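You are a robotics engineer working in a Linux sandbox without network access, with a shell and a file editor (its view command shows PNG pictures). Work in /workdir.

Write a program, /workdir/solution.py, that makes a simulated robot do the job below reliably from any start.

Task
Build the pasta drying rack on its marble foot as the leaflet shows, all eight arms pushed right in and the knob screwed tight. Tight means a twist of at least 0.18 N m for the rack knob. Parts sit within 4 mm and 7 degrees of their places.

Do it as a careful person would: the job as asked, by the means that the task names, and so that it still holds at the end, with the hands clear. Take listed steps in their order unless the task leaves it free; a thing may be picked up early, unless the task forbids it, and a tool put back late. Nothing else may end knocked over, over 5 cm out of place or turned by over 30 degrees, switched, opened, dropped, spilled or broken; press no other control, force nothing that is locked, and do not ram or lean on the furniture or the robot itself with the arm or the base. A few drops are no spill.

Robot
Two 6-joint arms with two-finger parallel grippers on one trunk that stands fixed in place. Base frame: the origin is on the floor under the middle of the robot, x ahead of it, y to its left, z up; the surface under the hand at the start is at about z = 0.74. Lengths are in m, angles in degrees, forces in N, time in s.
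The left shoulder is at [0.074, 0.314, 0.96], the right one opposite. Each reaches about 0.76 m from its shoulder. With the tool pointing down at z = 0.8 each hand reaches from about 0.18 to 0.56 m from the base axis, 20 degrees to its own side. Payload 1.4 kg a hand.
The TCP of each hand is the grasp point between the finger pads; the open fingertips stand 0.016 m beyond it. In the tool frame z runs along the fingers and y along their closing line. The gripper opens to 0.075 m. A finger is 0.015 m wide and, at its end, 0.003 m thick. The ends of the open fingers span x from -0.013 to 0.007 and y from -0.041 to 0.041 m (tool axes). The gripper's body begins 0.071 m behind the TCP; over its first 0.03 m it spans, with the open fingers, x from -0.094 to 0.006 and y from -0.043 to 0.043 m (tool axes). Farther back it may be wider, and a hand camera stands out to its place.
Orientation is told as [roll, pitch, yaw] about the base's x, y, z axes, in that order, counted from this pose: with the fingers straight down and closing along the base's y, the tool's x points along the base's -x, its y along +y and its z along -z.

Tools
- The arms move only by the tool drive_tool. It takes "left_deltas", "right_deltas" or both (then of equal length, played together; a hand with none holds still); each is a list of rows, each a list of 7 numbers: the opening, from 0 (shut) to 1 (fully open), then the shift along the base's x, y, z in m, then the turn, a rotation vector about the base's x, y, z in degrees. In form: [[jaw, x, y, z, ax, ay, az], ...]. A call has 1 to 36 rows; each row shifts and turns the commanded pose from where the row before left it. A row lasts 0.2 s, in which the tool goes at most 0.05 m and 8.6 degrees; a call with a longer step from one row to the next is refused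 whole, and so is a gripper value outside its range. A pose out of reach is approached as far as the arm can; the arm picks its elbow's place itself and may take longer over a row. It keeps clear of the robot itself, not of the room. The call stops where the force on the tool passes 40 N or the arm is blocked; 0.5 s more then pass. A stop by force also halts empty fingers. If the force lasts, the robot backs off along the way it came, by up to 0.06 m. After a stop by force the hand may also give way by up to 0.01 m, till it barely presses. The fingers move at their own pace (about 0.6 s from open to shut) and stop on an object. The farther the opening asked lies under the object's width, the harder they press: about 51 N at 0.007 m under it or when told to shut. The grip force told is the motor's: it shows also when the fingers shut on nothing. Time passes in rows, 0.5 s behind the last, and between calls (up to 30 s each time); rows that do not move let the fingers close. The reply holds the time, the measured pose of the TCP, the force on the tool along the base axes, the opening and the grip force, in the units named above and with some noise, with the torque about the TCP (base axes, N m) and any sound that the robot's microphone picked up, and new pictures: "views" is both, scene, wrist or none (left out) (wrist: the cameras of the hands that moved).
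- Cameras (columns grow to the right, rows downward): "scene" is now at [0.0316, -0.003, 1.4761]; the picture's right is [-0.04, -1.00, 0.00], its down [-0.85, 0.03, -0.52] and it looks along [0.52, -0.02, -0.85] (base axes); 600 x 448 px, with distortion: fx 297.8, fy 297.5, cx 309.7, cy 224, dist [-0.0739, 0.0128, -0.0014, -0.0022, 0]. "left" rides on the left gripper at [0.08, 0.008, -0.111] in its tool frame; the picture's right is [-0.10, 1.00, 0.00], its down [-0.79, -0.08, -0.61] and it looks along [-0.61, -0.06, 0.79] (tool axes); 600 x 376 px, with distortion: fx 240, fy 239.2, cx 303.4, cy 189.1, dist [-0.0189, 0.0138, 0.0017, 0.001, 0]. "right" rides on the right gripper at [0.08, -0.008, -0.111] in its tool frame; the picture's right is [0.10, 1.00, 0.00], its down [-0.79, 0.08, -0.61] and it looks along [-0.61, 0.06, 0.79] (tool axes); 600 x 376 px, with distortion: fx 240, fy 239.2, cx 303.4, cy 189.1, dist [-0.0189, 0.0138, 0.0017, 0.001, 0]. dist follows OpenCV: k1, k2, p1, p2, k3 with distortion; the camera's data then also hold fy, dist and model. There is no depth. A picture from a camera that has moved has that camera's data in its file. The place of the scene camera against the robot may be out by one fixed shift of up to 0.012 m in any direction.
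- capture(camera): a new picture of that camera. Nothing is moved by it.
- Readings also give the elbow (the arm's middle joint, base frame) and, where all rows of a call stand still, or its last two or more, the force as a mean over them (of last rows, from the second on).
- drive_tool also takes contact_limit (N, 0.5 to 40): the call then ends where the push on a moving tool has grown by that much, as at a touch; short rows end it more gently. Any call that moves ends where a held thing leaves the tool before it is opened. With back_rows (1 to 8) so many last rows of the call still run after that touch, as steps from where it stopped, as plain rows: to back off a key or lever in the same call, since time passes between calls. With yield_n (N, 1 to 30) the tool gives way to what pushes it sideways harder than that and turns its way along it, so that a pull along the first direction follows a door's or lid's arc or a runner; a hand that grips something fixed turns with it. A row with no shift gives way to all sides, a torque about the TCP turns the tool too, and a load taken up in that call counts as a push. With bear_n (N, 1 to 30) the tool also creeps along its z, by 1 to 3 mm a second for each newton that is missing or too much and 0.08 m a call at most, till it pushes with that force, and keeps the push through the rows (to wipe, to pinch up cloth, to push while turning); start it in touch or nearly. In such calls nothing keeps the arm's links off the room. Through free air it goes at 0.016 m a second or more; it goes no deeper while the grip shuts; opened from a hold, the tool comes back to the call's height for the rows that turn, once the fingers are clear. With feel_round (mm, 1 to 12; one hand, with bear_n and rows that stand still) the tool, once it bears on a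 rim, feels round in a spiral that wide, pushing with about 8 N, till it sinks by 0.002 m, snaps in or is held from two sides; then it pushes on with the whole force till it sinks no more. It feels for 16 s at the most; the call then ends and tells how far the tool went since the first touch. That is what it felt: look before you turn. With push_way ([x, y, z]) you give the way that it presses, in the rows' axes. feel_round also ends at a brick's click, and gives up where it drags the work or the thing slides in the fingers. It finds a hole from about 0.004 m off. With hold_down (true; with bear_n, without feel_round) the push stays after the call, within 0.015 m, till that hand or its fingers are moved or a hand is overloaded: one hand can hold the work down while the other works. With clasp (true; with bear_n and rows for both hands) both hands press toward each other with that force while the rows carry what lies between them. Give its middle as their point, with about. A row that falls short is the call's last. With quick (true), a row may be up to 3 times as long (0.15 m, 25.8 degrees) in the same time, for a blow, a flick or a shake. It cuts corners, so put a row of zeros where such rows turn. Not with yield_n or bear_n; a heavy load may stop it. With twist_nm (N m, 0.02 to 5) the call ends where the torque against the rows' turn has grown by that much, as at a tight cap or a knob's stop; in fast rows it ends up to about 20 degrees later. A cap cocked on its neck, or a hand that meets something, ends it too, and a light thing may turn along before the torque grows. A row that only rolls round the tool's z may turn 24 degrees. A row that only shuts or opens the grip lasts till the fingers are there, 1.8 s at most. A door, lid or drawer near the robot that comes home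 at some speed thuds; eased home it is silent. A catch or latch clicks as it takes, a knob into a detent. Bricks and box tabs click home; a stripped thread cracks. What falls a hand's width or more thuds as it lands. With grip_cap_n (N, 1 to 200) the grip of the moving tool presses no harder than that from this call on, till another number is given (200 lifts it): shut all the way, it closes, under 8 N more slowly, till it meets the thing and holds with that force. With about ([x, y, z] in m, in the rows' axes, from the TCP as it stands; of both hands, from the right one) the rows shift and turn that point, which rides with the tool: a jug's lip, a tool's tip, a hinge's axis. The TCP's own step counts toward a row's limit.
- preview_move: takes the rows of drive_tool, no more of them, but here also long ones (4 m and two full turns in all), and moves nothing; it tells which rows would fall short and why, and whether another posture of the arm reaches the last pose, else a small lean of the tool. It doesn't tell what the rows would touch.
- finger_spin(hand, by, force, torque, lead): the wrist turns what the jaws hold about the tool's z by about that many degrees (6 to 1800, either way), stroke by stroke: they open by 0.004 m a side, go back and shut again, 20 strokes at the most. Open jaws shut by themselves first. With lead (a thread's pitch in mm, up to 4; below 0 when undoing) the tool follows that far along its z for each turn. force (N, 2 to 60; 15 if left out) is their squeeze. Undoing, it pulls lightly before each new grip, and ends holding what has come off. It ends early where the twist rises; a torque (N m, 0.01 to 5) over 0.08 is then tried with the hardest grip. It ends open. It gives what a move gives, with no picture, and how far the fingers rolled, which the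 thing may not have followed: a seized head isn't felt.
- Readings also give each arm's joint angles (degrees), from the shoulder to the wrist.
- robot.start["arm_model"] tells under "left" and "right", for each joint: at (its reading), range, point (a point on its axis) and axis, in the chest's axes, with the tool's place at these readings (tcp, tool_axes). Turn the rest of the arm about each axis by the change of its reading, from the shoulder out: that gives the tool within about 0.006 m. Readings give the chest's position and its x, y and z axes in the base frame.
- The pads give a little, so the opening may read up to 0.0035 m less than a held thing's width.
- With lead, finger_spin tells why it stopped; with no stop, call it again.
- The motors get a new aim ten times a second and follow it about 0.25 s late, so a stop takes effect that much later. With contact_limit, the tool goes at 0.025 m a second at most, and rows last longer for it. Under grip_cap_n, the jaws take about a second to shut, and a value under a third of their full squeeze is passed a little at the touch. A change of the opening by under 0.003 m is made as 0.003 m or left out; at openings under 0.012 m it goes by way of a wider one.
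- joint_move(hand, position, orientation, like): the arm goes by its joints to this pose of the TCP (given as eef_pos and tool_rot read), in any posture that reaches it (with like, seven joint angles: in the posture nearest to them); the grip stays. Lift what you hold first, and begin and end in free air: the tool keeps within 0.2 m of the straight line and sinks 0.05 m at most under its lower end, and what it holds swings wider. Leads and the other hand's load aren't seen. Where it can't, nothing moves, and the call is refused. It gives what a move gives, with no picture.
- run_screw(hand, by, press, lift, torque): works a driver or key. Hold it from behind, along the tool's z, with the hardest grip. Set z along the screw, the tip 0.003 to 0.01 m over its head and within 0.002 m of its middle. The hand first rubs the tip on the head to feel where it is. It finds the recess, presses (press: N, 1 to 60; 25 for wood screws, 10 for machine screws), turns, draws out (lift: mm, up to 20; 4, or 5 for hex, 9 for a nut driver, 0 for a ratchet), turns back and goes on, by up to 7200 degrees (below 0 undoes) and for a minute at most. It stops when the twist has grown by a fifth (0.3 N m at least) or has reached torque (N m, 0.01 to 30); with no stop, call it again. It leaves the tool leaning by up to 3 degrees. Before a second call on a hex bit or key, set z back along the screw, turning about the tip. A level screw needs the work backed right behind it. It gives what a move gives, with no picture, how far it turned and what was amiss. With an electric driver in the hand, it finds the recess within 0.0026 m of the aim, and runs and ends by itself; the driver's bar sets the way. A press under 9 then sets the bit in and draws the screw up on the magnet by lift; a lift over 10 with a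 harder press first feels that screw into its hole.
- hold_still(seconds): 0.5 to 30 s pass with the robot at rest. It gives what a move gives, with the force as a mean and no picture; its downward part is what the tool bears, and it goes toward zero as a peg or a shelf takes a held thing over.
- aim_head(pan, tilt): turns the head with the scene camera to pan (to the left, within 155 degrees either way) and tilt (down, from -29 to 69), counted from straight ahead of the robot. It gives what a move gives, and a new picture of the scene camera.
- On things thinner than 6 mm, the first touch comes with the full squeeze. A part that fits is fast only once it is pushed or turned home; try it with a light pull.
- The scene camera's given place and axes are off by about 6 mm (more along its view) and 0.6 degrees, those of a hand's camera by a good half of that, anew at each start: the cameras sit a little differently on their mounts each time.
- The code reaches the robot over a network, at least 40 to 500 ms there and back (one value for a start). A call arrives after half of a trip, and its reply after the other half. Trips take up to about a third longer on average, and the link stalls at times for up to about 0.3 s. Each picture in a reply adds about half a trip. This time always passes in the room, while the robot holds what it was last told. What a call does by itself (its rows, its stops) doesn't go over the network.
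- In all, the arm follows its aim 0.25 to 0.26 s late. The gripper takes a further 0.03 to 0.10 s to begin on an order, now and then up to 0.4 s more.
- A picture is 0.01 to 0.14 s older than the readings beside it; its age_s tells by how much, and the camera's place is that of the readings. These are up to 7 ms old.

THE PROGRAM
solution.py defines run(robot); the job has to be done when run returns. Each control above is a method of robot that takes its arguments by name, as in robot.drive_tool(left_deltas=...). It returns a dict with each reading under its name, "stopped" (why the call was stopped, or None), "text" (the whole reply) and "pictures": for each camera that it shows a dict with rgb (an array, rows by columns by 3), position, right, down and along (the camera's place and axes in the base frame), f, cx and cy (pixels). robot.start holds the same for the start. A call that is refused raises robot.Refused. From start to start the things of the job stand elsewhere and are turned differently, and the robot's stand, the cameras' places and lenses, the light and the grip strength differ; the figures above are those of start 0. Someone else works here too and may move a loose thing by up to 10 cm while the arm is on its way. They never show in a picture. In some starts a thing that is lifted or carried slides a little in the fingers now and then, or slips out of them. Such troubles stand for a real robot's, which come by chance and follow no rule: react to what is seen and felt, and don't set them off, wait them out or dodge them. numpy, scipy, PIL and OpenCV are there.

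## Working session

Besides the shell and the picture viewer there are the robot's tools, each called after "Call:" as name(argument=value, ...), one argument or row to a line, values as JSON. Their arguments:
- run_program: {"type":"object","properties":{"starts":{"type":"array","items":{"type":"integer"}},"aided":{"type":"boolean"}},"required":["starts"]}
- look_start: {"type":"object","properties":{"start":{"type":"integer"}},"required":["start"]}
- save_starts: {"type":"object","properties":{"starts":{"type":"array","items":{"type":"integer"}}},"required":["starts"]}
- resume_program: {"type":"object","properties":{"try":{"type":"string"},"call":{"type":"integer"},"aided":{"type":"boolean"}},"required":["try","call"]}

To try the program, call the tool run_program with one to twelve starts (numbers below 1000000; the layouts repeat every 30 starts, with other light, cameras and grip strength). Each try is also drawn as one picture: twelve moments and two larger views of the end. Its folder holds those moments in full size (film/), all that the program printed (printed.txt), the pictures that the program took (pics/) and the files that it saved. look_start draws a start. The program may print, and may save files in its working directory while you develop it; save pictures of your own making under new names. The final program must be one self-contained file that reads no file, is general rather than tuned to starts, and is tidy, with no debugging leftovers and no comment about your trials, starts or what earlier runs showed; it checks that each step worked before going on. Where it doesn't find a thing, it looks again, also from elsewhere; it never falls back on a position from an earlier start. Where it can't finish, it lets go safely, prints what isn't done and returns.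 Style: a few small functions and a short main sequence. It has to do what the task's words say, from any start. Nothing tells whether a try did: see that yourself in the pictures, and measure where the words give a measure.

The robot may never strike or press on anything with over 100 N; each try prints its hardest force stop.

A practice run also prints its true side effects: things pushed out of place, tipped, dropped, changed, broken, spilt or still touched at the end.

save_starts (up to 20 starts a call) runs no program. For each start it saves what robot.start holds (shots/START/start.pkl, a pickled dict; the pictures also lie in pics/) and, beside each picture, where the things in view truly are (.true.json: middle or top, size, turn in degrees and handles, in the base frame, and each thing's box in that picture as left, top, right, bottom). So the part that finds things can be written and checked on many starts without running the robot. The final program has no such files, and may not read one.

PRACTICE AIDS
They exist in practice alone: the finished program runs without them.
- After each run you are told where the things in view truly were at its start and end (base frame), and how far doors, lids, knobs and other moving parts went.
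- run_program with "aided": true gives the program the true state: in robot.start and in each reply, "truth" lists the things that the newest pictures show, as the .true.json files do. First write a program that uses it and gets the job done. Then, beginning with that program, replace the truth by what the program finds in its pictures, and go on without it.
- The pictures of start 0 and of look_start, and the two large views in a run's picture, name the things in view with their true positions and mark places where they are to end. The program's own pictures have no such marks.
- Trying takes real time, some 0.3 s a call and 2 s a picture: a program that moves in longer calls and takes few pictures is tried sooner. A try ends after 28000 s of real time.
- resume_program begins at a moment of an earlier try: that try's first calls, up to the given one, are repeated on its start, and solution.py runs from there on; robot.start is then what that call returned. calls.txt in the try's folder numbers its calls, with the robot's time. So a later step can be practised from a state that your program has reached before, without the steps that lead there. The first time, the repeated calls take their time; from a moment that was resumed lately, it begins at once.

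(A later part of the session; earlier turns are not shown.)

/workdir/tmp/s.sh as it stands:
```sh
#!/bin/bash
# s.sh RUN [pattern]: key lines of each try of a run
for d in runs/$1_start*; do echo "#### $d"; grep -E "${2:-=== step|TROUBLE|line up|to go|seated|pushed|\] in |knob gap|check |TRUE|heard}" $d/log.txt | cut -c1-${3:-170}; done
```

Call:
run_program(
  starts=[300,301,302,303,304,305,306,307,308,310,312,319],
  aided=true,
)

```text
start 300: the program ran to its end; ended at 1369 s after 757 calls; force stops 0; side effects: none; picture: runs/036_start300/film.png
truly, at the start (base frame, m): marble foot middle [0.539, 0.004, 0.766], turned -108.0 degrees; rack post middle [0.45, -0.305, 0.772], turned -90.0 degrees; light hub middle [0.587, -0.23, 0.755], turned 34.0 degrees; rack arm middle [0.317, 0.315, 0.764], turned -95.0 degrees; rack arm middle [0.353, 0.312, 0.764], turned -95.0 degrees; rack arm middle [0.393, 0.308, 0.764], turned -95.0 degrees; rack arm middle [0.431, 0.305, 0.764], turned -95.0 degrees; dark hub middle [0.485, -0.45, 0.763], turned -90.0 degrees; rack arm middle [0.469, 0.301, 0.764], turned -95.0 degrees; rack arm middle [0.506, 0.298, 0.764], turned -95.0 degrees; rack arm middle [0.544, 0.294, 0.764], turned -95.0 degrees; rack arm middle [0.582, 0.291, 0.764], turned -95.0 degrees; wooden spacer middle [0.292, -0.376, 0.768], turned -49.0 degrees; wooden washer middle [0.41, -0.44, 0.76], turned 90.0 degrees; rack knob middle [0.313, -0.475, 0.763], turned -90.0 degrees; arm board middle [0.449, 0.303, 0.751], turned -95.0 degrees
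truly, at the end (base frame, m): marble foot middle [0.461, -0.035, 0.766], turned 78.0 degrees; rack post middle [0.461, -0.035, 0.906], turned 167.0 degrees; light hub middle [0.461, -0.035, 0.942], turned -103.0 degrees; rack arm middle [0.552, -0.056, 0.939], turned -13.0 degrees; rack arm middle [0.442, -0.126, 0.939], turned -102.0 degrees; rack arm middle [0.371, -0.015, 0.939], turned 167.0 degrees; rack arm middle [0.482, 0.055, 0.939], turned 77.0 degrees; dark hub middle [0.461, -0.035, 1.012], turned -102.0 degrees; rack arm middle [0.538, 0.017, 1.009], turned 34.0 degrees; rack arm middle [0.513, -0.111, 1.009], turned -56.0 degrees; rack arm middle [0.385, -0.087, 1.009], turned -145.0 degrees; rack arm middle [0.409, 0.042, 1.009], turned 124.0 degrees; wooden spacer middle [0.461, -0.035, 0.977], turned -33.0 degrees; wooden washer middle [0.461, -0.035, 1.031], turned 76.0 degrees; rack knob middle [0.461, -0.035, 1.05], turned 45.0 degrees; hub board middle [0.45, -0.38, 0.753], turned -90.0 degrees
done

start 301: the program ran to its end; ended at 1516 s after 799 calls; force stops 0; side effects: none; picture: runs/036_start301/film.png
truly, at the start (base frame, m): marble foot middle [0.501, -0.14, 0.766], turned -106.0 degrees; rack post middle [0.443, -0.377, 0.772], turned -84.0 degrees; light hub middle [0.587, -0.288, 0.755], turned -95.0 degrees; rack arm middle [0.321, 0.218, 0.764], turned -100.0 degrees; rack arm middle [0.356, 0.212, 0.764], turned -100.0 degrees; rack arm middle [0.396, 0.205, 0.764], turned -100.0 degrees; rack arm middle [0.433, 0.199, 0.764], turned -100.0 degrees; dark hub middle [0.493, -0.517, 0.763], turned -84.0 degrees; rack arm middle [0.471, 0.192, 0.764], turned -100.0 degrees; rack arm middle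 [0.508, 0.186, 0.764], turned -100.0 degrees; rack arm middle [0.546, 0.18, 0.764], turned -100.0 degrees; rack arm middle [0.583, 0.173, 0.764], turned -100.0 degrees; wooden spacer middle [0.305, -0.52, 0.768], turned 119.0 degrees; wooden washer middle [0.417, -0.515, 0.76], turned 96.0 degrees; rack knob middle [0.292, -0.447, 0.763], turned -113.0 degrees; hub board middle [0.451, -0.451, 0.753], turned -84.0 degrees
truly, at the end (base frame, m): marble foot middle [0.457, -0.12, 0.766], turned 158.0 degrees; rack post middle [0.457, -0.12, 0.906], turned 156.0 degrees; light hub middle [0.456, -0.12, 0.942], turned 157.0 degrees; rack arm middle [0.541, -0.158, 0.939], turned 156.0 degrees; rack arm middle [0.421, -0.206, 0.939], turned 68.0 degrees; rack arm middle [0.371, -0.085, 0.939], turned -22.0 degrees; rack arm middle [0.494, -0.035, 0.939], turned -114.0 degrees; dark hub middle [0.457, -0.12, 1.012], turned -112.0 degrees; rack arm middle [0.541, -0.082, 1.009], turned -156.0 degrees; rack arm middle [0.494, -0.205, 1.009], turned 115.0 degrees; rack arm middle [0.372, -0.158, 1.009], turned 25.0 degrees; rack arm middle [0.423, -0.034, 1.009], turned -70.0 degrees; wooden spacer middle [0.457, -0.12, 0.977], turned 65.0 degrees; wooden washer middle [0.456, -0.12, 1.031], turned -141.0 degrees; rack knob middle [0.457, -0.12, 1.05], turned 10.0 degrees; hub board middle [0.451, -0.451, 0.753], turned -84.0 degrees
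done

start 302: the program ran to its end; ended at 1433 s after 876 calls; force stops 0; side effects: none; picture: runs/036_start302/film.png
truly, at the start (base frame, m): marble foot middle [0.502, 0.001, 0.766], turned 131.0 degrees; rack post middle [0.522, -0.326, 0.772], turned -89.0 degrees; light hub middle [0.692, -0.224, 0.755], turned -3.0 degrees; rack arm middle [0.387, 0.264, 0.764], turned -99.0 degrees; rack arm middle [0.422, 0.258, 0.764], turned -99.0 degrees; rack arm middle [0.462, 0.252, 0.764], turned -99.0 degrees; rack arm middle [0.499, 0.247, 0.764], turned -99.0 degrees; dark hub middle [0.561, -0.47, 0.763], turned -89.0 degrees; rack arm middle [0.537, 0.241, 0.764], turned -99.0 degrees; rack arm middle [0.575, 0.235, 0.764], turned -99.0 degrees; rack arm middle [0.612, 0.229, 0.764], turned -99.0 degrees; rack arm middle [0.65, 0.223, 0.764], turned -99.0 degrees; wooden spacer middle [0.407, -0.239, 0.76], turned -13.0 degrees; wooden washer middle [0.486, -0.462, 0.76], turned 91.0 degrees; rack knob middle [0.386, -0.382, 0.763], turned -14.0 degrees; arm board middle [0.517, 0.244, 0.751], turned -99.0 degrees
truly, at the end (base frame, m): marble foot middle [0.46, -0.069, 0.766], turned -16.0 degrees; rack post middle [0.46, -0.069, 0.906], turned 163.0 degrees; light hub middle [0.46, -0.069, 0.942], turned -108.0 degrees; rack arm middle [0.548, -0.099, 0.939], turned -19.0 degrees; rack arm middle [0.433, -0.158, 0.939], turned -107.0 degrees; rack arm middle [0.372, -0.042, 0.939], turned 163.0 degrees; rack arm middle [0.488, 0.019, 0.939], turned 72.0 degrees; dark hub middle [0.46, -0.069, 1.012], turned -105.0 degrees; rack arm middle [0.539, -0.02, 1.009], turned 32.0 degrees; rack arm middle [0.503, -0.151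, 1.009], turned -63.0 degrees; rack arm middle [0.381, -0.118, 1.009], turned -148.0 degrees; rack arm middle [0.416, 0.013, 1.009], turned 118.0 degrees; wooden spacer middle [0.459, -0.07, 0.977], turned -90.0 degrees; wooden washer middle [0.46, -0.069, 1.031], turned 165.0 degrees; rack knob middle [0.46, -0.069, 1.05], turned -5.0 degrees; hub board middle [0.525, -0.401, 0.753], turned -89.0 degrees
done

start 303: the program ran to its end; ended at 1531 s after 860 calls; force stops 0; side effects: none; picture: runs/036_start303/film.png
truly, at the start (base frame, m): marble foot middle [0.55, -0.052, 0.766], turned -100.0 degrees; rack post middle [0.444, -0.3, 0.772], turned -91.0 degrees; light hub middle [0.749, -0.363, 0.755], turned 39.0 degrees; rack arm middle [0.327, 0.287, 0.764], turned -109.0 degrees; rack arm middle [0.361, 0.276, 0.764], turned -109.0 degrees; rack arm middle [0.399, 0.263, 0.764], turned -109.0 degrees; rack arm middle [0.435, 0.251, 0.764], turned -109.0 degrees; dark hub middle [0.477, -0.446, 0.763], turned -91.0 degrees; rack arm middle [0.471, 0.239, 0.764], turned -109.0 degrees; rack arm middle [0.507, 0.227, 0.764], turned -109.0 degrees; rack arm middle [0.543, 0.214, 0.764], turned -109.0 degrees; rack arm middle [0.579, 0.202, 0.764], turned -109.0 degrees; wooden spacer middle [0.451, -0.367, 0.768], turned -177.0 degrees; wooden washer middle [0.403, -0.434, 0.76], turned 89.0 degrees; rack knob middle [0.334, -0.432, 0.763], turned -16.0 degrees; hub board middle [0.444, -0.375, 0.753], turned -91.0 degrees
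truly, at the end (base frame, m): marble foot middle [0.451, -0.061, 0.766], turned 159.0 degrees; rack post middle [0.451, -0.061, 0.906], turned 157.0 degrees; light hub middle [0.451, -0.062, 0.942], turned -23.0 degrees; rack arm middle [0.535, -0.101, 0.939], turned -26.0 degrees; rack arm middle [0.417, -0.148, 0.939], turned -111.0 degrees; rack arm middle [0.366, -0.025, 0.939], turned 157.0 degrees; rack arm middle [0.489, 0.023, 0.939], turned 66.0 degrees; dark hub middle [0.451, -0.061, 1.012], turned 162.0 degrees; rack arm middle [0.533, -0.018, 1.009], turned 29.0 degrees; rack arm middle [0.494, -0.143, 1.009], turned -62.0 degrees; rack arm middle [0.37, -0.106, 1.009], turned 29.0 degrees; rack arm middle [0.412, 0.022, 1.009], turned -65.0 degrees; wooden spacer middle [0.451, -0.061, 0.977], turned 125.0 degrees; wooden washer middle [0.451, -0.061, 1.031], turned -170.0 degrees; rack knob middle [0.451, -0.061, 1.05], turned 118.0 degrees; hub board middle [0.444, -0.375, 0.753], turned -91.0 degrees
done

start 304: the program ran to its end; ended at 1513 s after 866 calls; force stops 0; side effects: none; picture: runs/036_start304/film.png
truly, at the start (base frame, m): marble foot middle [0.509, -0.047, 0.766], turned -61.0 degrees; rack post middle [0.45, -0.255, 0.772], turned -90.0 degrees; light hub middle [0.754, -0.275, 0.755], turned 146.0 degrees; rack arm middle [0.341, 0.325, 0.764], turned -100.0 degrees; rack arm middle [0.377, 0.319, 0.764], turned -100.0 degrees; rack arm middle [0.416, 0.312, 0.764], turned -100.0 degrees; rack arm middle [0.454, 0.306, 0.764], turned -100.0 degrees; dark hub middle [0.485, -0.4, 0.763], turned -90.0 degrees; rack arm middle [0.491, 0.299, 0.764], turned -100.0 degrees; rack arm middle [0.529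, 0.293, 0.764], turned -100.0 degrees; rack arm middle [0.566, 0.286, 0.764], turned -100.0 degrees; rack arm middle [0.603, 0.28, 0.764], turned -100.0 degrees; wooden spacer middle [0.473, -0.307, 0.768], turned 179.0 degrees; wooden washer middle [0.41, -0.39, 0.76], turned 90.0 degrees; rack knob middle [0.279, -0.344, 0.76], turned -83.0 degrees; hub board middle [0.45, -0.33, 0.753], turned -90.0 degrees
truly, at the end (base frame, m): marble foot middle [0.455, -0.042, 0.766], turned 71.0 degrees; rack post middle [0.455, -0.042, 0.906], turned 70.0 degrees; light hub middle [0.455, -0.042, 0.942], turned -20.0 degrees; rack arm middle [0.424, -0.129, 0.939], turned -110.0 degrees; rack arm middle [0.368, -0.011, 0.939], turned 161.0 degrees; rack arm middle [0.486, 0.046, 0.939], turned 71.0 degrees; rack arm middle [0.542, -0.073, 0.939], turned -20.0 degrees; dark hub middle [0.455, -0.042, 1.012], turned 75.0 degrees; rack arm middle [0.504, -0.121, 1.009], turned -58.0 degrees; rack arm middle [0.376, -0.09, 1.009], turned -148.0 degrees; rack arm middle [0.407, 0.037, 1.009], turned 122.0 degrees; rack arm middle [0.537, 0.002, 1.009], turned 28.0 degrees; wooden spacer middle [0.455, -0.042, 0.977], turned 37.0 degrees; wooden washer middle [0.455, -0.042, 1.031], turned 73.0 degrees; rack knob middle [0.455, -0.042, 1.05], turned -50.0 degrees; hub board middle [0.45, -0.33, 0.753], turned -90.0 degrees
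done

start 305: the program ran to its end; ended at 1592 s after 868 calls; force stops 0; side effects: none; picture: runs/036_start305/film.png
truly, at the start (base frame, m): marble foot middle [0.49, -0.111, 0.766], turned -88.0 degrees; rack post middle [0.423, -0.319, 0.772], turned -91.0 degrees; light hub middle [0.602, -0.453, 0.76], turned 100.0 degrees; rack arm middle [0.273, 0.167, 0.764], turned -79.0 degrees; rack arm middle [0.308, 0.174, 0.764], turned -79.0 degrees; rack arm middle [0.347, 0.182, 0.764], turned -79.0 degrees; rack arm middle [0.385, 0.189, 0.764], turned -79.0 degrees; dark hub middle [0.457, -0.464, 0.763], turned -91.0 degrees; rack arm middle [0.422, 0.197, 0.764], turned -79.0 degrees; rack arm middle [0.459, 0.204, 0.764], turned -79.0 degrees; rack arm middle [0.496, 0.212, 0.764], turned -79.0 degrees; rack arm middle [0.534, 0.219, 0.764], turned -79.0 degrees; wooden spacer middle [0.248, -0.441, 0.764], turned 39.0 degrees; wooden washer middle [0.382, -0.453, 0.76], turned 89.0 degrees; rack knob middle [0.308, -0.378, 0.763], turned 15.0 degrees; arm board middle [0.402, 0.193, 0.751], turned -79.0 degrees
truly, at the end (base frame, m): marble foot middle [0.447, -0.093, 0.766], turned 161.0 degrees; rack post middle [0.447, -0.092, 0.906], turned 159.0 degrees; light hub middle [0.447, -0.093, 0.942], turned -21.0 degrees; rack arm middle [0.534, -0.126, 0.939], turned 159.0 degrees; rack arm middle [0.416, -0.18, 0.939], turned 71.0 degrees; rack arm middle [0.36, -0.061, 0.939], turned -20.0 degrees; rack arm middle [0.48, -0.006, 0.939], turned -111.0 degrees; dark hub middle [0.447, -0.092, 1.012], turned 161.0 degrees; rack arm middle [0.53, -0.05, 1.009], turned -152.0 degrees; rack arm middle [0.49, -0.174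, 1.009], turned 118.0 degrees; rack arm middle [0.366, -0.136, 1.009], turned 29.0 degrees; rack arm middle [0.405, -0.01, 1.009], turned -63.0 degrees; wooden spacer middle [0.447, -0.092, 0.977], turned 81.0 degrees; wooden washer middle [0.448, -0.092, 1.031], turned 129.0 degrees; rack knob middle [0.447, -0.092, 1.05], turned 132.0 degrees; hub board middle [0.423, -0.394, 0.753], turned -91.0 degrees
done

start 306: the program ran to its end; ended at 1588 s after 837 calls; force stops 0; side effects: none; picture: runs/036_start306/film.png
truly, at the start (base frame, m): marble foot middle [0.49, 0.037, 0.766], turned -69.0 degrees; rack post middle [0.45, -0.205, 0.772], turned -90.0 degrees; light hub middle [0.684, -0.313, 0.755], turned -155.0 degrees; rack arm middle [0.325, 0.355, 0.764], turned -103.0 degrees; rack arm middle [0.36, 0.347, 0.764], turned -103.0 degrees; rack arm middle [0.399, 0.338, 0.764], turned -103.0 degrees; rack arm middle [0.436, 0.33, 0.764], turned -103.0 degrees; dark hub middle [0.508, -0.265, 0.763], turned -5.0 degrees; rack arm middle [0.473, 0.321, 0.764], turned -103.0 degrees; rack arm middle [0.51, 0.313, 0.764], turned -103.0 degrees; rack arm middle [0.547, 0.304, 0.764], turned -103.0 degrees; rack arm middle [0.584, 0.296, 0.764], turned -103.0 degrees; wooden spacer middle [0.276, -0.334, 0.764], turned -135.0 degrees; wooden washer middle [0.41, -0.34, 0.76], turned 90.0 degrees; rack knob middle [0.347, -0.259, 0.763], turned -54.0 degrees; arm board middle [0.453, 0.326, 0.751], turned -103.0 degrees
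truly, at the end (base frame, m): marble foot middle [0.459, -0.036, 0.766], turned 166.0 degrees; rack post middle [0.459, -0.035, 0.906], turned 165.0 degrees; light hub middle [0.459, -0.036, 0.942], turned 75.0 degrees; rack arm middle [0.548, -0.06, 0.939], turned -16.0 degrees; rack arm middle [0.436, -0.126, 0.939], turned -104.0 degrees; rack arm middle [0.369, -0.013, 0.939], turned 166.0 degrees; rack arm middle [0.482, 0.054, 0.939], turned 75.0 degrees; dark hub middle [0.459, -0.036, 1.012], turned -106.0 degrees; rack arm middle [0.538, 0.012, 1.009], turned 32.0 degrees; rack arm middle [0.506, -0.115, 1.009], turned -59.0 degrees; rack arm middle [0.379, -0.084, 1.009], turned -148.0 degrees; rack arm middle [0.412, 0.044, 1.009], turned 121.0 degrees; wooden spacer middle [0.459, -0.036, 0.977], turned 121.0 degrees; wooden washer middle [0.459, -0.036, 1.031], turned 167.0 degrees; rack knob middle [0.459, -0.035, 1.05], turned -45.0 degrees; arm board middle [0.458, 0.325, 0.751], turned -103.0 degrees
done

start 307: the program ran to its end; ended at 1571 s after 862 calls; force stops 0; side effects: none; picture: runs/036_start307/film.png
truly, at the start (base frame, m): marble foot middle [0.55, -0.111, 0.766], turned -83.0 degrees; rack post middle [0.45, -0.405, 0.772], turned -90.0 degrees; light hub middle [0.674, -0.331, 0.755], turned -120.0 degrees; rack arm middle [0.322, 0.201, 0.764], turned -100.0 degrees; rack arm middle [0.358, 0.195, 0.764], turned -100.0 degrees; rack arm middle [0.397, 0.188, 0.764], turned -100.0 degrees; rack arm middle [0.435, 0.182, 0.764], turned -100.0 degrees; dark hub middle [0.499, -0.501, 0.763], turned -22.0 degrees; rack arm middle [0.472, 0.175, 0.764], turned -100.0 degrees; rack arm middle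 [0.51, 0.169, 0.764], turned -100.0 degrees; rack arm middle [0.547, 0.162, 0.764], turned -100.0 degrees; rack arm middle [0.585, 0.156, 0.764], turned -100.0 degrees; wooden spacer middle [0.342, -0.337, 0.76], turned -148.0 degrees; wooden washer middle [0.41, -0.54, 0.76], turned 90.0 degrees; rack knob middle [0.343, -0.568, 0.763], turned 138.0 degrees; hub board middle [0.45, -0.48, 0.753], turned -90.0 degrees
truly, at the end (base frame, m): marble foot middle [0.457, -0.131, 0.766], turned 158.0 degrees; rack post middle [0.457, -0.131, 0.906], turned 156.0 degrees; light hub middle [0.457, -0.131, 0.942], turned 156.0 degrees; rack arm middle [0.541, -0.17, 0.939], turned 155.0 degrees; rack arm middle [0.42, -0.216, 0.939], turned 67.0 degrees; rack arm middle [0.372, -0.094, 0.939], turned -23.0 degrees; rack arm middle [0.495, -0.047, 0.939], turned -115.0 degrees; dark hub middle [0.457, -0.131, 1.012], turned -22.0 degrees; rack arm middle [0.541, -0.091, 1.009], turned -154.0 degrees; rack arm middle [0.495, -0.215, 1.009], turned 115.0 degrees; rack arm middle [0.372, -0.171, 1.008], turned 26.0 degrees; rack arm middle [0.418, -0.047, 1.009], turned -64.0 degrees; wooden spacer middle [0.457, -0.131, 0.977], turned 100.0 degrees; wooden washer middle [0.457, -0.131, 1.031], turned 156.0 degrees; rack knob middle [0.457, -0.131, 1.05], turned -112.0 degrees; hub board middle [0.45, -0.48, 0.753], turned -90.0 degrees
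done

start 308: the program ran to its end; ended at 1618 s after 882 calls; force stops 0; side effects: none; picture: runs/036_start308/film.png
truly, at the start (base frame, m): marble foot middle [0.552, -0.047, 0.766], turned -106.0 degrees; rack post middle [0.454, -0.28, 0.772], turned -93.0 degrees; light hub middle [0.578, -0.416, 0.763], turned -35.0 degrees; rack arm middle [0.319, 0.265, 0.764], turned -77.0 degrees; rack arm middle [0.354, 0.273, 0.764], turned -77.0 degrees; rack arm middle [0.393, 0.282, 0.764], turned -77.0 degrees; rack arm middle [0.43, 0.29, 0.764], turned -77.0 degrees; dark hub middle [0.325, -0.424, 0.763], turned -128.0 degrees; rack arm middle [0.467, 0.299, 0.764], turned -77.0 degrees; rack arm middle [0.504, 0.308, 0.764], turned -77.0 degrees; rack arm middle [0.542, 0.316, 0.764], turned -77.0 degrees; rack arm middle [0.579, 0.325, 0.764], turned -77.0 degrees; wooden spacer middle [0.458, -0.2, 0.76], turned -160.0 degrees; wooden washer middle [0.407, -0.413, 0.76], turned 87.0 degrees; rack knob middle [0.302, -0.326, 0.763], turned -21.0 degrees; hub board middle [0.45, -0.355, 0.753], turned -93.0 degrees
truly, at the end (base frame, m): marble foot middle [0.456, -0.026, 0.766], turned 72.0 degrees; rack post middle [0.456, -0.026, 0.906], turned 161.0 degrees; light hub middle [0.456, -0.026, 0.942], turned 164.0 degrees; rack arm middle [0.545, -0.052, 0.939], turned 164.0 degrees; rack arm middle [0.432, -0.115, 0.939], turned 75.0 degrees; rack arm middle [0.367, 0.0, 0.939], turned -16.0 degrees; rack arm middle [0.482, 0.063, 0.939], turned -106.0 degrees; dark hub middle [0.456, -0.026, 1.012], turned -107.0 degrees; rack arm middle [0.537, 0.019, 1.009], turned -150.0 degrees; rack arm middle [0.501, -0.107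, 1.009], turned 120.0 degrees; rack arm middle [0.376, -0.072, 1.009], turned 30.0 degrees; rack arm middle [0.411, 0.055, 1.009], turned -61.0 degrees; wooden spacer middle [0.456, -0.026, 0.977], turned 91.0 degrees; wooden washer middle [0.457, -0.026, 1.031], turned 68.0 degrees; rack knob middle [0.456, -0.026, 1.05], turned 118.0 degrees; hub board middle [0.45, -0.355, 0.753], turned -93.0 degrees
done

start 310: the program ran to its end; ended at 1303 s after 807 calls; force stops 0; side effects: none; picture: runs/036_start310/film.png
truly, at the start (base frame, m): marble foot middle [0.515, -0.223, 0.766], turned -83.0 degrees; rack post middle [0.472, -0.396, 0.772], turned -94.0 degrees; light hub middle [0.641, -0.556, 0.76], turned 87.0 degrees; rack arm middle [0.313, 0.137, 0.764], turned -81.0 degrees; rack arm middle [0.348, 0.143, 0.764], turned -81.0 degrees; rack arm middle [0.388, 0.149, 0.764], turned -81.0 degrees; rack arm middle [0.426, 0.154, 0.764], turned -81.0 degrees; dark hub middle [0.496, -0.543, 0.763], turned -94.0 degrees; rack arm middle [0.463, 0.16, 0.764], turned -81.0 degrees; rack arm middle [0.501, 0.166, 0.764], turned -81.0 degrees; rack arm middle [0.538, 0.172, 0.764], turned -81.0 degrees; rack arm middle [0.576, 0.177, 0.764], turned -81.0 degrees; wooden spacer middle [0.313, -0.544, 0.768], turned -31.0 degrees; wooden washer middle [0.422, -0.528, 0.76], turned 86.0 degrees; rack knob middle [0.355, -0.492, 0.763], turned 86.0 degrees; hub board middle [0.467, -0.471, 0.753], turned -94.0 degrees
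truly, at the end (base frame, m): marble foot middle [0.453, -0.124, 0.766], turned 158.0 degrees; rack post middle [0.453, -0.124, 0.906], turned 156.0 degrees; light hub middle [0.453, -0.124, 0.942], turned 66.0 degrees; rack arm middle [0.537, -0.163, 0.939], turned 155.0 degrees; rack arm middle [0.416, -0.21, 0.939], turned 67.0 degrees; rack arm middle [0.368, -0.087, 0.939], turned -24.0 degrees; rack arm middle [0.49, -0.04, 0.939], turned -114.0 degrees; dark hub middle [0.453, -0.124, 1.012], turned -112.0 degrees; rack arm middle [0.538, -0.088, 1.009], turned -157.0 degrees; rack arm middle [0.491, -0.208, 1.009], turned 115.0 degrees; rack arm middle [0.369, -0.163, 1.009], turned 26.0 degrees; rack arm middle [0.416, -0.039, 1.009], turned -67.0 degrees; wooden spacer middle [0.453, -0.124, 0.977], turned -88.0 degrees; wooden washer middle [0.453, -0.124, 1.031], turned 173.0 degrees; rack knob middle [0.453, -0.124, 1.05], turned -133.0 degrees; hub board middle [0.467, -0.471, 0.753], turned -94.0 degrees
done

start 312: the program ran to its end; ended at 1285 s after 762 calls; force stops 0; side effects: none; picture: runs/036_start312/film.png
truly, at the start (base frame, m): marble foot middle [0.513, -0.135, 0.766], turned -79.0 degrees; rack post middle [0.52, -0.368, 0.772], turned -94.0 degrees; light hub middle [0.694, -0.454, 0.76], turned 33.0 degrees; rack arm middle [0.392, 0.142, 0.764], turned -98.0 degrees; rack arm middle [0.427, 0.137, 0.764], turned -98.0 degrees; rack arm middle [0.467, 0.132, 0.764], turned -98.0 degrees; rack arm middle [0.505, 0.127, 0.764], turned -98.0 degrees; dark hub middle [0.546, -0.515, 0.763], turned -94.0 degrees; rack arm middle [0.542, 0.122, 0.764], turned -98.0 degrees; rack arm middle [0.58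, 0.117, 0.764], turned -98.0 degrees; rack arm middle [0.618, 0.112, 0.764], turned -98.0 degrees; rack arm middle [0.655, 0.107, 0.764], turned -98.0 degrees; wooden spacer middle [0.527, -0.303, 0.76], turned -4.0 degrees; wooden washer middle [0.471, -0.5, 0.76], turned 86.0 degrees; rack knob middle [0.394, -0.424, 0.763], turned -86.0 degrees; hub board middle [0.515, -0.443, 0.753], turned -94.0 degrees
truly, at the end (base frame, m): marble foot middle [0.445, -0.13, 0.766], turned 156.0 degrees; rack post middle [0.445, -0.13, 0.906], turned 155.0 degrees; light hub middle [0.445, -0.13, 0.942], turned -25.0 degrees; rack arm middle [0.529, -0.17, 0.939], turned 154.0 degrees; rack arm middle [0.406, -0.214, 0.939], turned 66.0 degrees; rack arm middle [0.361, -0.091, 0.939], turned -25.0 degrees; rack arm middle [0.484, -0.046, 0.939], turned -115.0 degrees; dark hub middle [0.445, -0.13, 1.012], turned -115.0 degrees; rack arm middle [0.531, -0.095, 1.009], turned -157.0 degrees; rack arm middle [0.479, -0.215, 1.009], turned 112.0 degrees; rack arm middle [0.358, -0.163, 1.009], turned 21.0 degrees; rack arm middle [0.41, -0.044, 1.009], turned -67.0 degrees; wooden spacer middle [0.445, -0.129, 0.977], turned -109.0 degrees; wooden washer middle [0.445, -0.13, 1.031], turned 93.0 degrees; rack knob middle [0.445, -0.13, 1.05], turned 7.0 degrees; hub board middle [0.515, -0.443, 0.753], turned -94.0 degrees
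done

start 319: the program ran to its end; ended at 1618 s after 784 calls; force stops 0; side effects: none; picture: runs/036_start319/film.png
truly, at the start (base frame, m): marble foot middle [0.487, 0.049, 0.766], turned -126.0 degrees; rack post middle [0.5, -0.205, 0.772], turned -90.0 degrees; light hub middle [0.776, -0.368, 0.755], turned 127.0 degrees; rack arm middle [0.362, 0.34, 0.764], turned -93.0 degrees; rack arm middle [0.398, 0.338, 0.764], turned -93.0 degrees; rack arm middle [0.438, 0.336, 0.764], turned -93.0 degrees; rack arm middle [0.476, 0.334, 0.764], turned -93.0 degrees; dark hub middle [0.535, -0.35, 0.763], turned -90.0 degrees; rack arm middle [0.514, 0.332, 0.764], turned -93.0 degrees; rack arm middle [0.552, 0.33, 0.764], turned -93.0 degrees; rack arm middle [0.59, 0.328, 0.764], turned -93.0 degrees; rack arm middle [0.628, 0.326, 0.764], turned -93.0 degrees; wooden spacer middle [0.569, -0.14, 0.76], turned 147.0 degrees; wooden washer middle [0.46, -0.34, 0.76], turned 90.0 degrees; rack knob middle [0.329, -0.298, 0.76], turned -60.0 degrees; hub board middle [0.5, -0.28, 0.753], turned -90.0 degrees
truly, at the end (base frame, m): marble foot middle [0.449, -0.035, 0.766], turned 77.0 degrees; rack post middle [0.449, -0.035, 0.906], turned 166.0 degrees; light hub middle [0.45, -0.036, 0.942], turned 76.0 degrees; rack arm middle [0.539, -0.059, 0.939], turned -15.0 degrees; rack arm middle [0.428, -0.126, 0.939], turned -103.0 degrees; rack arm middle [0.359, -0.014, 0.939], turned 167.0 degrees; rack arm middle [0.471, 0.054, 0.939], turned 77.0 degrees; dark hub middle [0.45, -0.035, 1.012], turned 166.0 degrees; rack arm middle [0.499, -0.114, 1.009], turned -57.0 degrees; rack arm middle [0.529, 0.013, 1.009],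 turned 31.0 degrees; rack arm middle [0.401, 0.043, 1.009], turned 122.0 degrees; rack arm middle [0.369, -0.081, 1.009], turned -151.0 degrees; wooden spacer middle [0.449, -0.035, 0.977], turned 40.0 degrees; wooden washer middle [0.45, -0.036, 1.031], turned 47.0 degrees; rack knob middle [0.449, -0.035, 1.05], turned 52.0 degrees
done
```

```bash
cd /workdir && ls && wc -l src/* && cat build.py && tmp/s.sh 036 'TROUBLE|TRUE|heard' 200 | head -80
```

```text
__pycache__
build.py
dev.py
exp
old
pics
runs
shots
solution.py
src
src_old3
src_old4
start0
tmp
  144 src/a_geom.py
  245 src/b_vision.py
   61 src/c_parts.py
   81 src/d_arm.py
  146 src/e_belief.py
   70 src/f_find.py
  274 src/g_cell.py
  256 src/h_hand.py
  387 src/i_job.py
   66 src/j_main.py
 1730 total
"""build.py [experiment.py]: joins src/*.py (and a practice harness) into solution.py"""
import glob,sys
s='\n\n'.join(open(f).read() for f in sorted(glob.glob('/workdir/src/[a-z]_*.py')))
for f in sys.argv[1:]: s+='\n\n'+open(f).read()
open('/workdir/solution.py','w').write(s); compile(s,'s','exec')
#### runs/036_start300
[757 1368s] TRUE ['l r93.4 dz-3', 'l r93.0 dz-3', 'l r92.2 dz-3', 'l r92.5 dz-3', 'd r93.0 dz-3', 'd r92.1 dz-3', 'd r92.1 dz-3', 'd r93.0 dz-3'] [('marble foot', [0.461, -0.035, 0.766], 0, 78.0), ('r
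#### runs/036_start301
[366 708s] TROUBLE Lost('the dark hub is not where it was') ['slip_on', 'bring_over_post', 'take', 'close_in', 'confirm']
[799 1514s] TRUE ['l r93.2 dz-3', 'l r92.9 dz-3', 'l r92.0 dz-3', 'l r93.2 dz-3', 'd r92.2 dz-3', 'd r92.8 dz-3', 'd r93.2 dz-3', 'd r92.5 dz-3'] [('marble foot', [0.457, -0.12, 0.766], 0, 158.0), ('r
#### runs/036_start302
[876 1432s] TRUE ['l r93.0 dz-3', 'l r93.1 dz-3', 'l r92.1 dz-3', 'l r92.4 dz-3', 'd r93.0 dz-3', 'd r92.6 dz-3', 'd r93.0 dz-3', 'd r93.1 dz-3'] [('marble foot', [0.46, -0.069, 0.766], 0, -16.0), ('r
#### runs/036_start303
[435 738s] TROUBLE Trouble('the rack arm could not be lined up') ['fit_arms', 'fit_dowel', 'line_up']
[860 1531s] TRUE ['l r92.7 dz-3', 'l r92.5 dz-3', 'l r92.8 dz-3', 'l r93.2 dz-3', 'd r92.6 dz-3', 'd r92.6 dz-3', 'd r92.7 dz-3', 'd r91.8 dz-3'] [('marble foot', [0.451, -0.061, 0.766], 0, 159.0), ('
#### runs/036_start304
[81 200s] TROUBLE Trouble('the rack post caught on the way in') ['fit_post', 'lead_in']
[282 509s] TROUBLE Trouble('the rack arm could not be lined up') ['fit_arms', 'fit_dowel', 'line_up']
[866 1513s] TRUE ['l r92.4 dz-3', 'l r92.4 dz-3', 'l r93.3 dz-3', 'l r92.4 dz-3', 'd r93.0 dz-3', 'd r92.5 dz-3', 'd r92.5 dz-3', 'd r93.1 dz-3'] [('marble foot', [0.455, -0.042, 0.766], 0, 71.0), ('r
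#### runs/036_start305
[12 43s] TROUBLE Lost('the marble foot is not where it was') ['learn_arms', 'confirm']
[118 316s] TROUBLE Trouble('the rack post caught on the way in') ['fit_post', 'lead_in']
[868 1590s] TRUE ['l r93.1 dz-3', 'l r92.4 dz-3', 'l r92.7 dz-3', 'l r93.1 dz-3', 'd r93.1 dz-3', 'd r92.6 dz-3', 'd r92.2 dz-3', 'd r92.2 dz-3'] [('marble foot', [0.447, -0.093, 0.766], 0, 161.0), ('
#### runs/036_start306
[197 397s] TROUBLE Trouble('the rack arm could not be lined up') ['fit_arms', 'fit_dowel', 'line_up']
[371 705s] TROUBLE Lost('the wooden spacer is not where it was') ['slip_on', 'bring_over_post', 'take', 'close_in', 'confirm']
[837 1586s] TRUE ['l r92.2 dz-3', 'l r92.9 dz-3', 'l r92.9 dz-3', 'l r92.9 dz-3', 'd r92.5 dz-3', 'd r92.0 dz-3', 'd r93.3 dz-3', 'd r92.8 dz-3'] [('marble foot', [0.459, -0.036, 0.766], 0, 166.0), ('
#### runs/036_start307
[520 919s] TROUBLE Trouble('the rack arm could not be lined up') ['fit_arms', 'fit_dowel', 'line_up']
[862 1570s] TRUE ['l r92.7 dz-3', 'l r92.8 dz-3', 'l r92.8 dz-3', 'l r92.2 dz-3', 'd r93.1 dz-3', 'd r92.2 dz-3', 'd r94.0 dz-4', 'd r92.7 dz-3'] [('marble foot', [0.457, -0.131, 0.766], 0, 158.0), ('
#### runs/036_start308
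[81 213s] TROUBLE Trouble('the rack post caught on the way in') ['fit_post', 'lead_in']
[105 266s] TROUBLE Trouble('the rack post caught on the way in') ['fit_post', 'lead_in']
[129 319s] TROUBLE Trouble('the rack post caught on the way in') ['fit_post', 'lead_in']
[882 1616s] TRUE ['l r92.8 dz-3', 'l r92.2 dz-3', 'l r92.8 dz-3', 'l r92.8 dz-3', 'd r92.7 dz-3', 'd r92.7 dz-3', 'd r92.3 dz-3', 'd r92.7 dz-3'] [('marble foot', [0.456, -0.026, 0.766], 0, 72.0), ('r
#### runs/036_start310
[92 204s] TROUBLE Trouble('the rack post caught on the way in') ['fit_post', 'lead_in']
[500 764s] TROUBLE Trouble('the rack arm could not be lined up') ['fit_arms', 'fit_dowel', 'line_up']
[807 1302s] TRUE ['l r92.7 dz-3', 'l r93.7 dz-3', 'l r92.8 dz-3', 'l r91.8 dz-3', 'd r92.4 dz-3', 'd r92.2 dz-3', 'd r92.7 dz-3', 'd r92.8 dz-3'] [('marble foot', [0.453, -0.124, 0.766], 0, 158.0), ('
#### runs/036_start312
[762 1284s] TRUE ['l r93.1 dz-3', 'l r92.7 dz-3', 'l r92.7 dz-3', 'l r92.7 dz-3', 'd r92.9 dz-3', 'd r91.6 dz-3', 'd r93.1 dz-3', 'd r92.9 dz-3'] [('marble foot', [0.445, -0.13, 0.766], 0, 156.0), ('r
#### runs/036_start319
[351 720s] TROUBLE Lost('the wooden spacer is not where it was') ['slip_on', 'bring_over_post', 'take', 'shut_on']
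[784 1616s] TRUE ['l r92.0 dz-3', 'l r92.7 dz-3', 'l r93.7 dz-3', 'l r92.5 dz-3', 'd r93.0 dz-3', 'd r92.5 dz-3', 'd r92.2 dz-3', 'd r93.2 dz-3'] [('marble foot', [0.449, -0.035, 0.766], 0, 77.0), ('r
```

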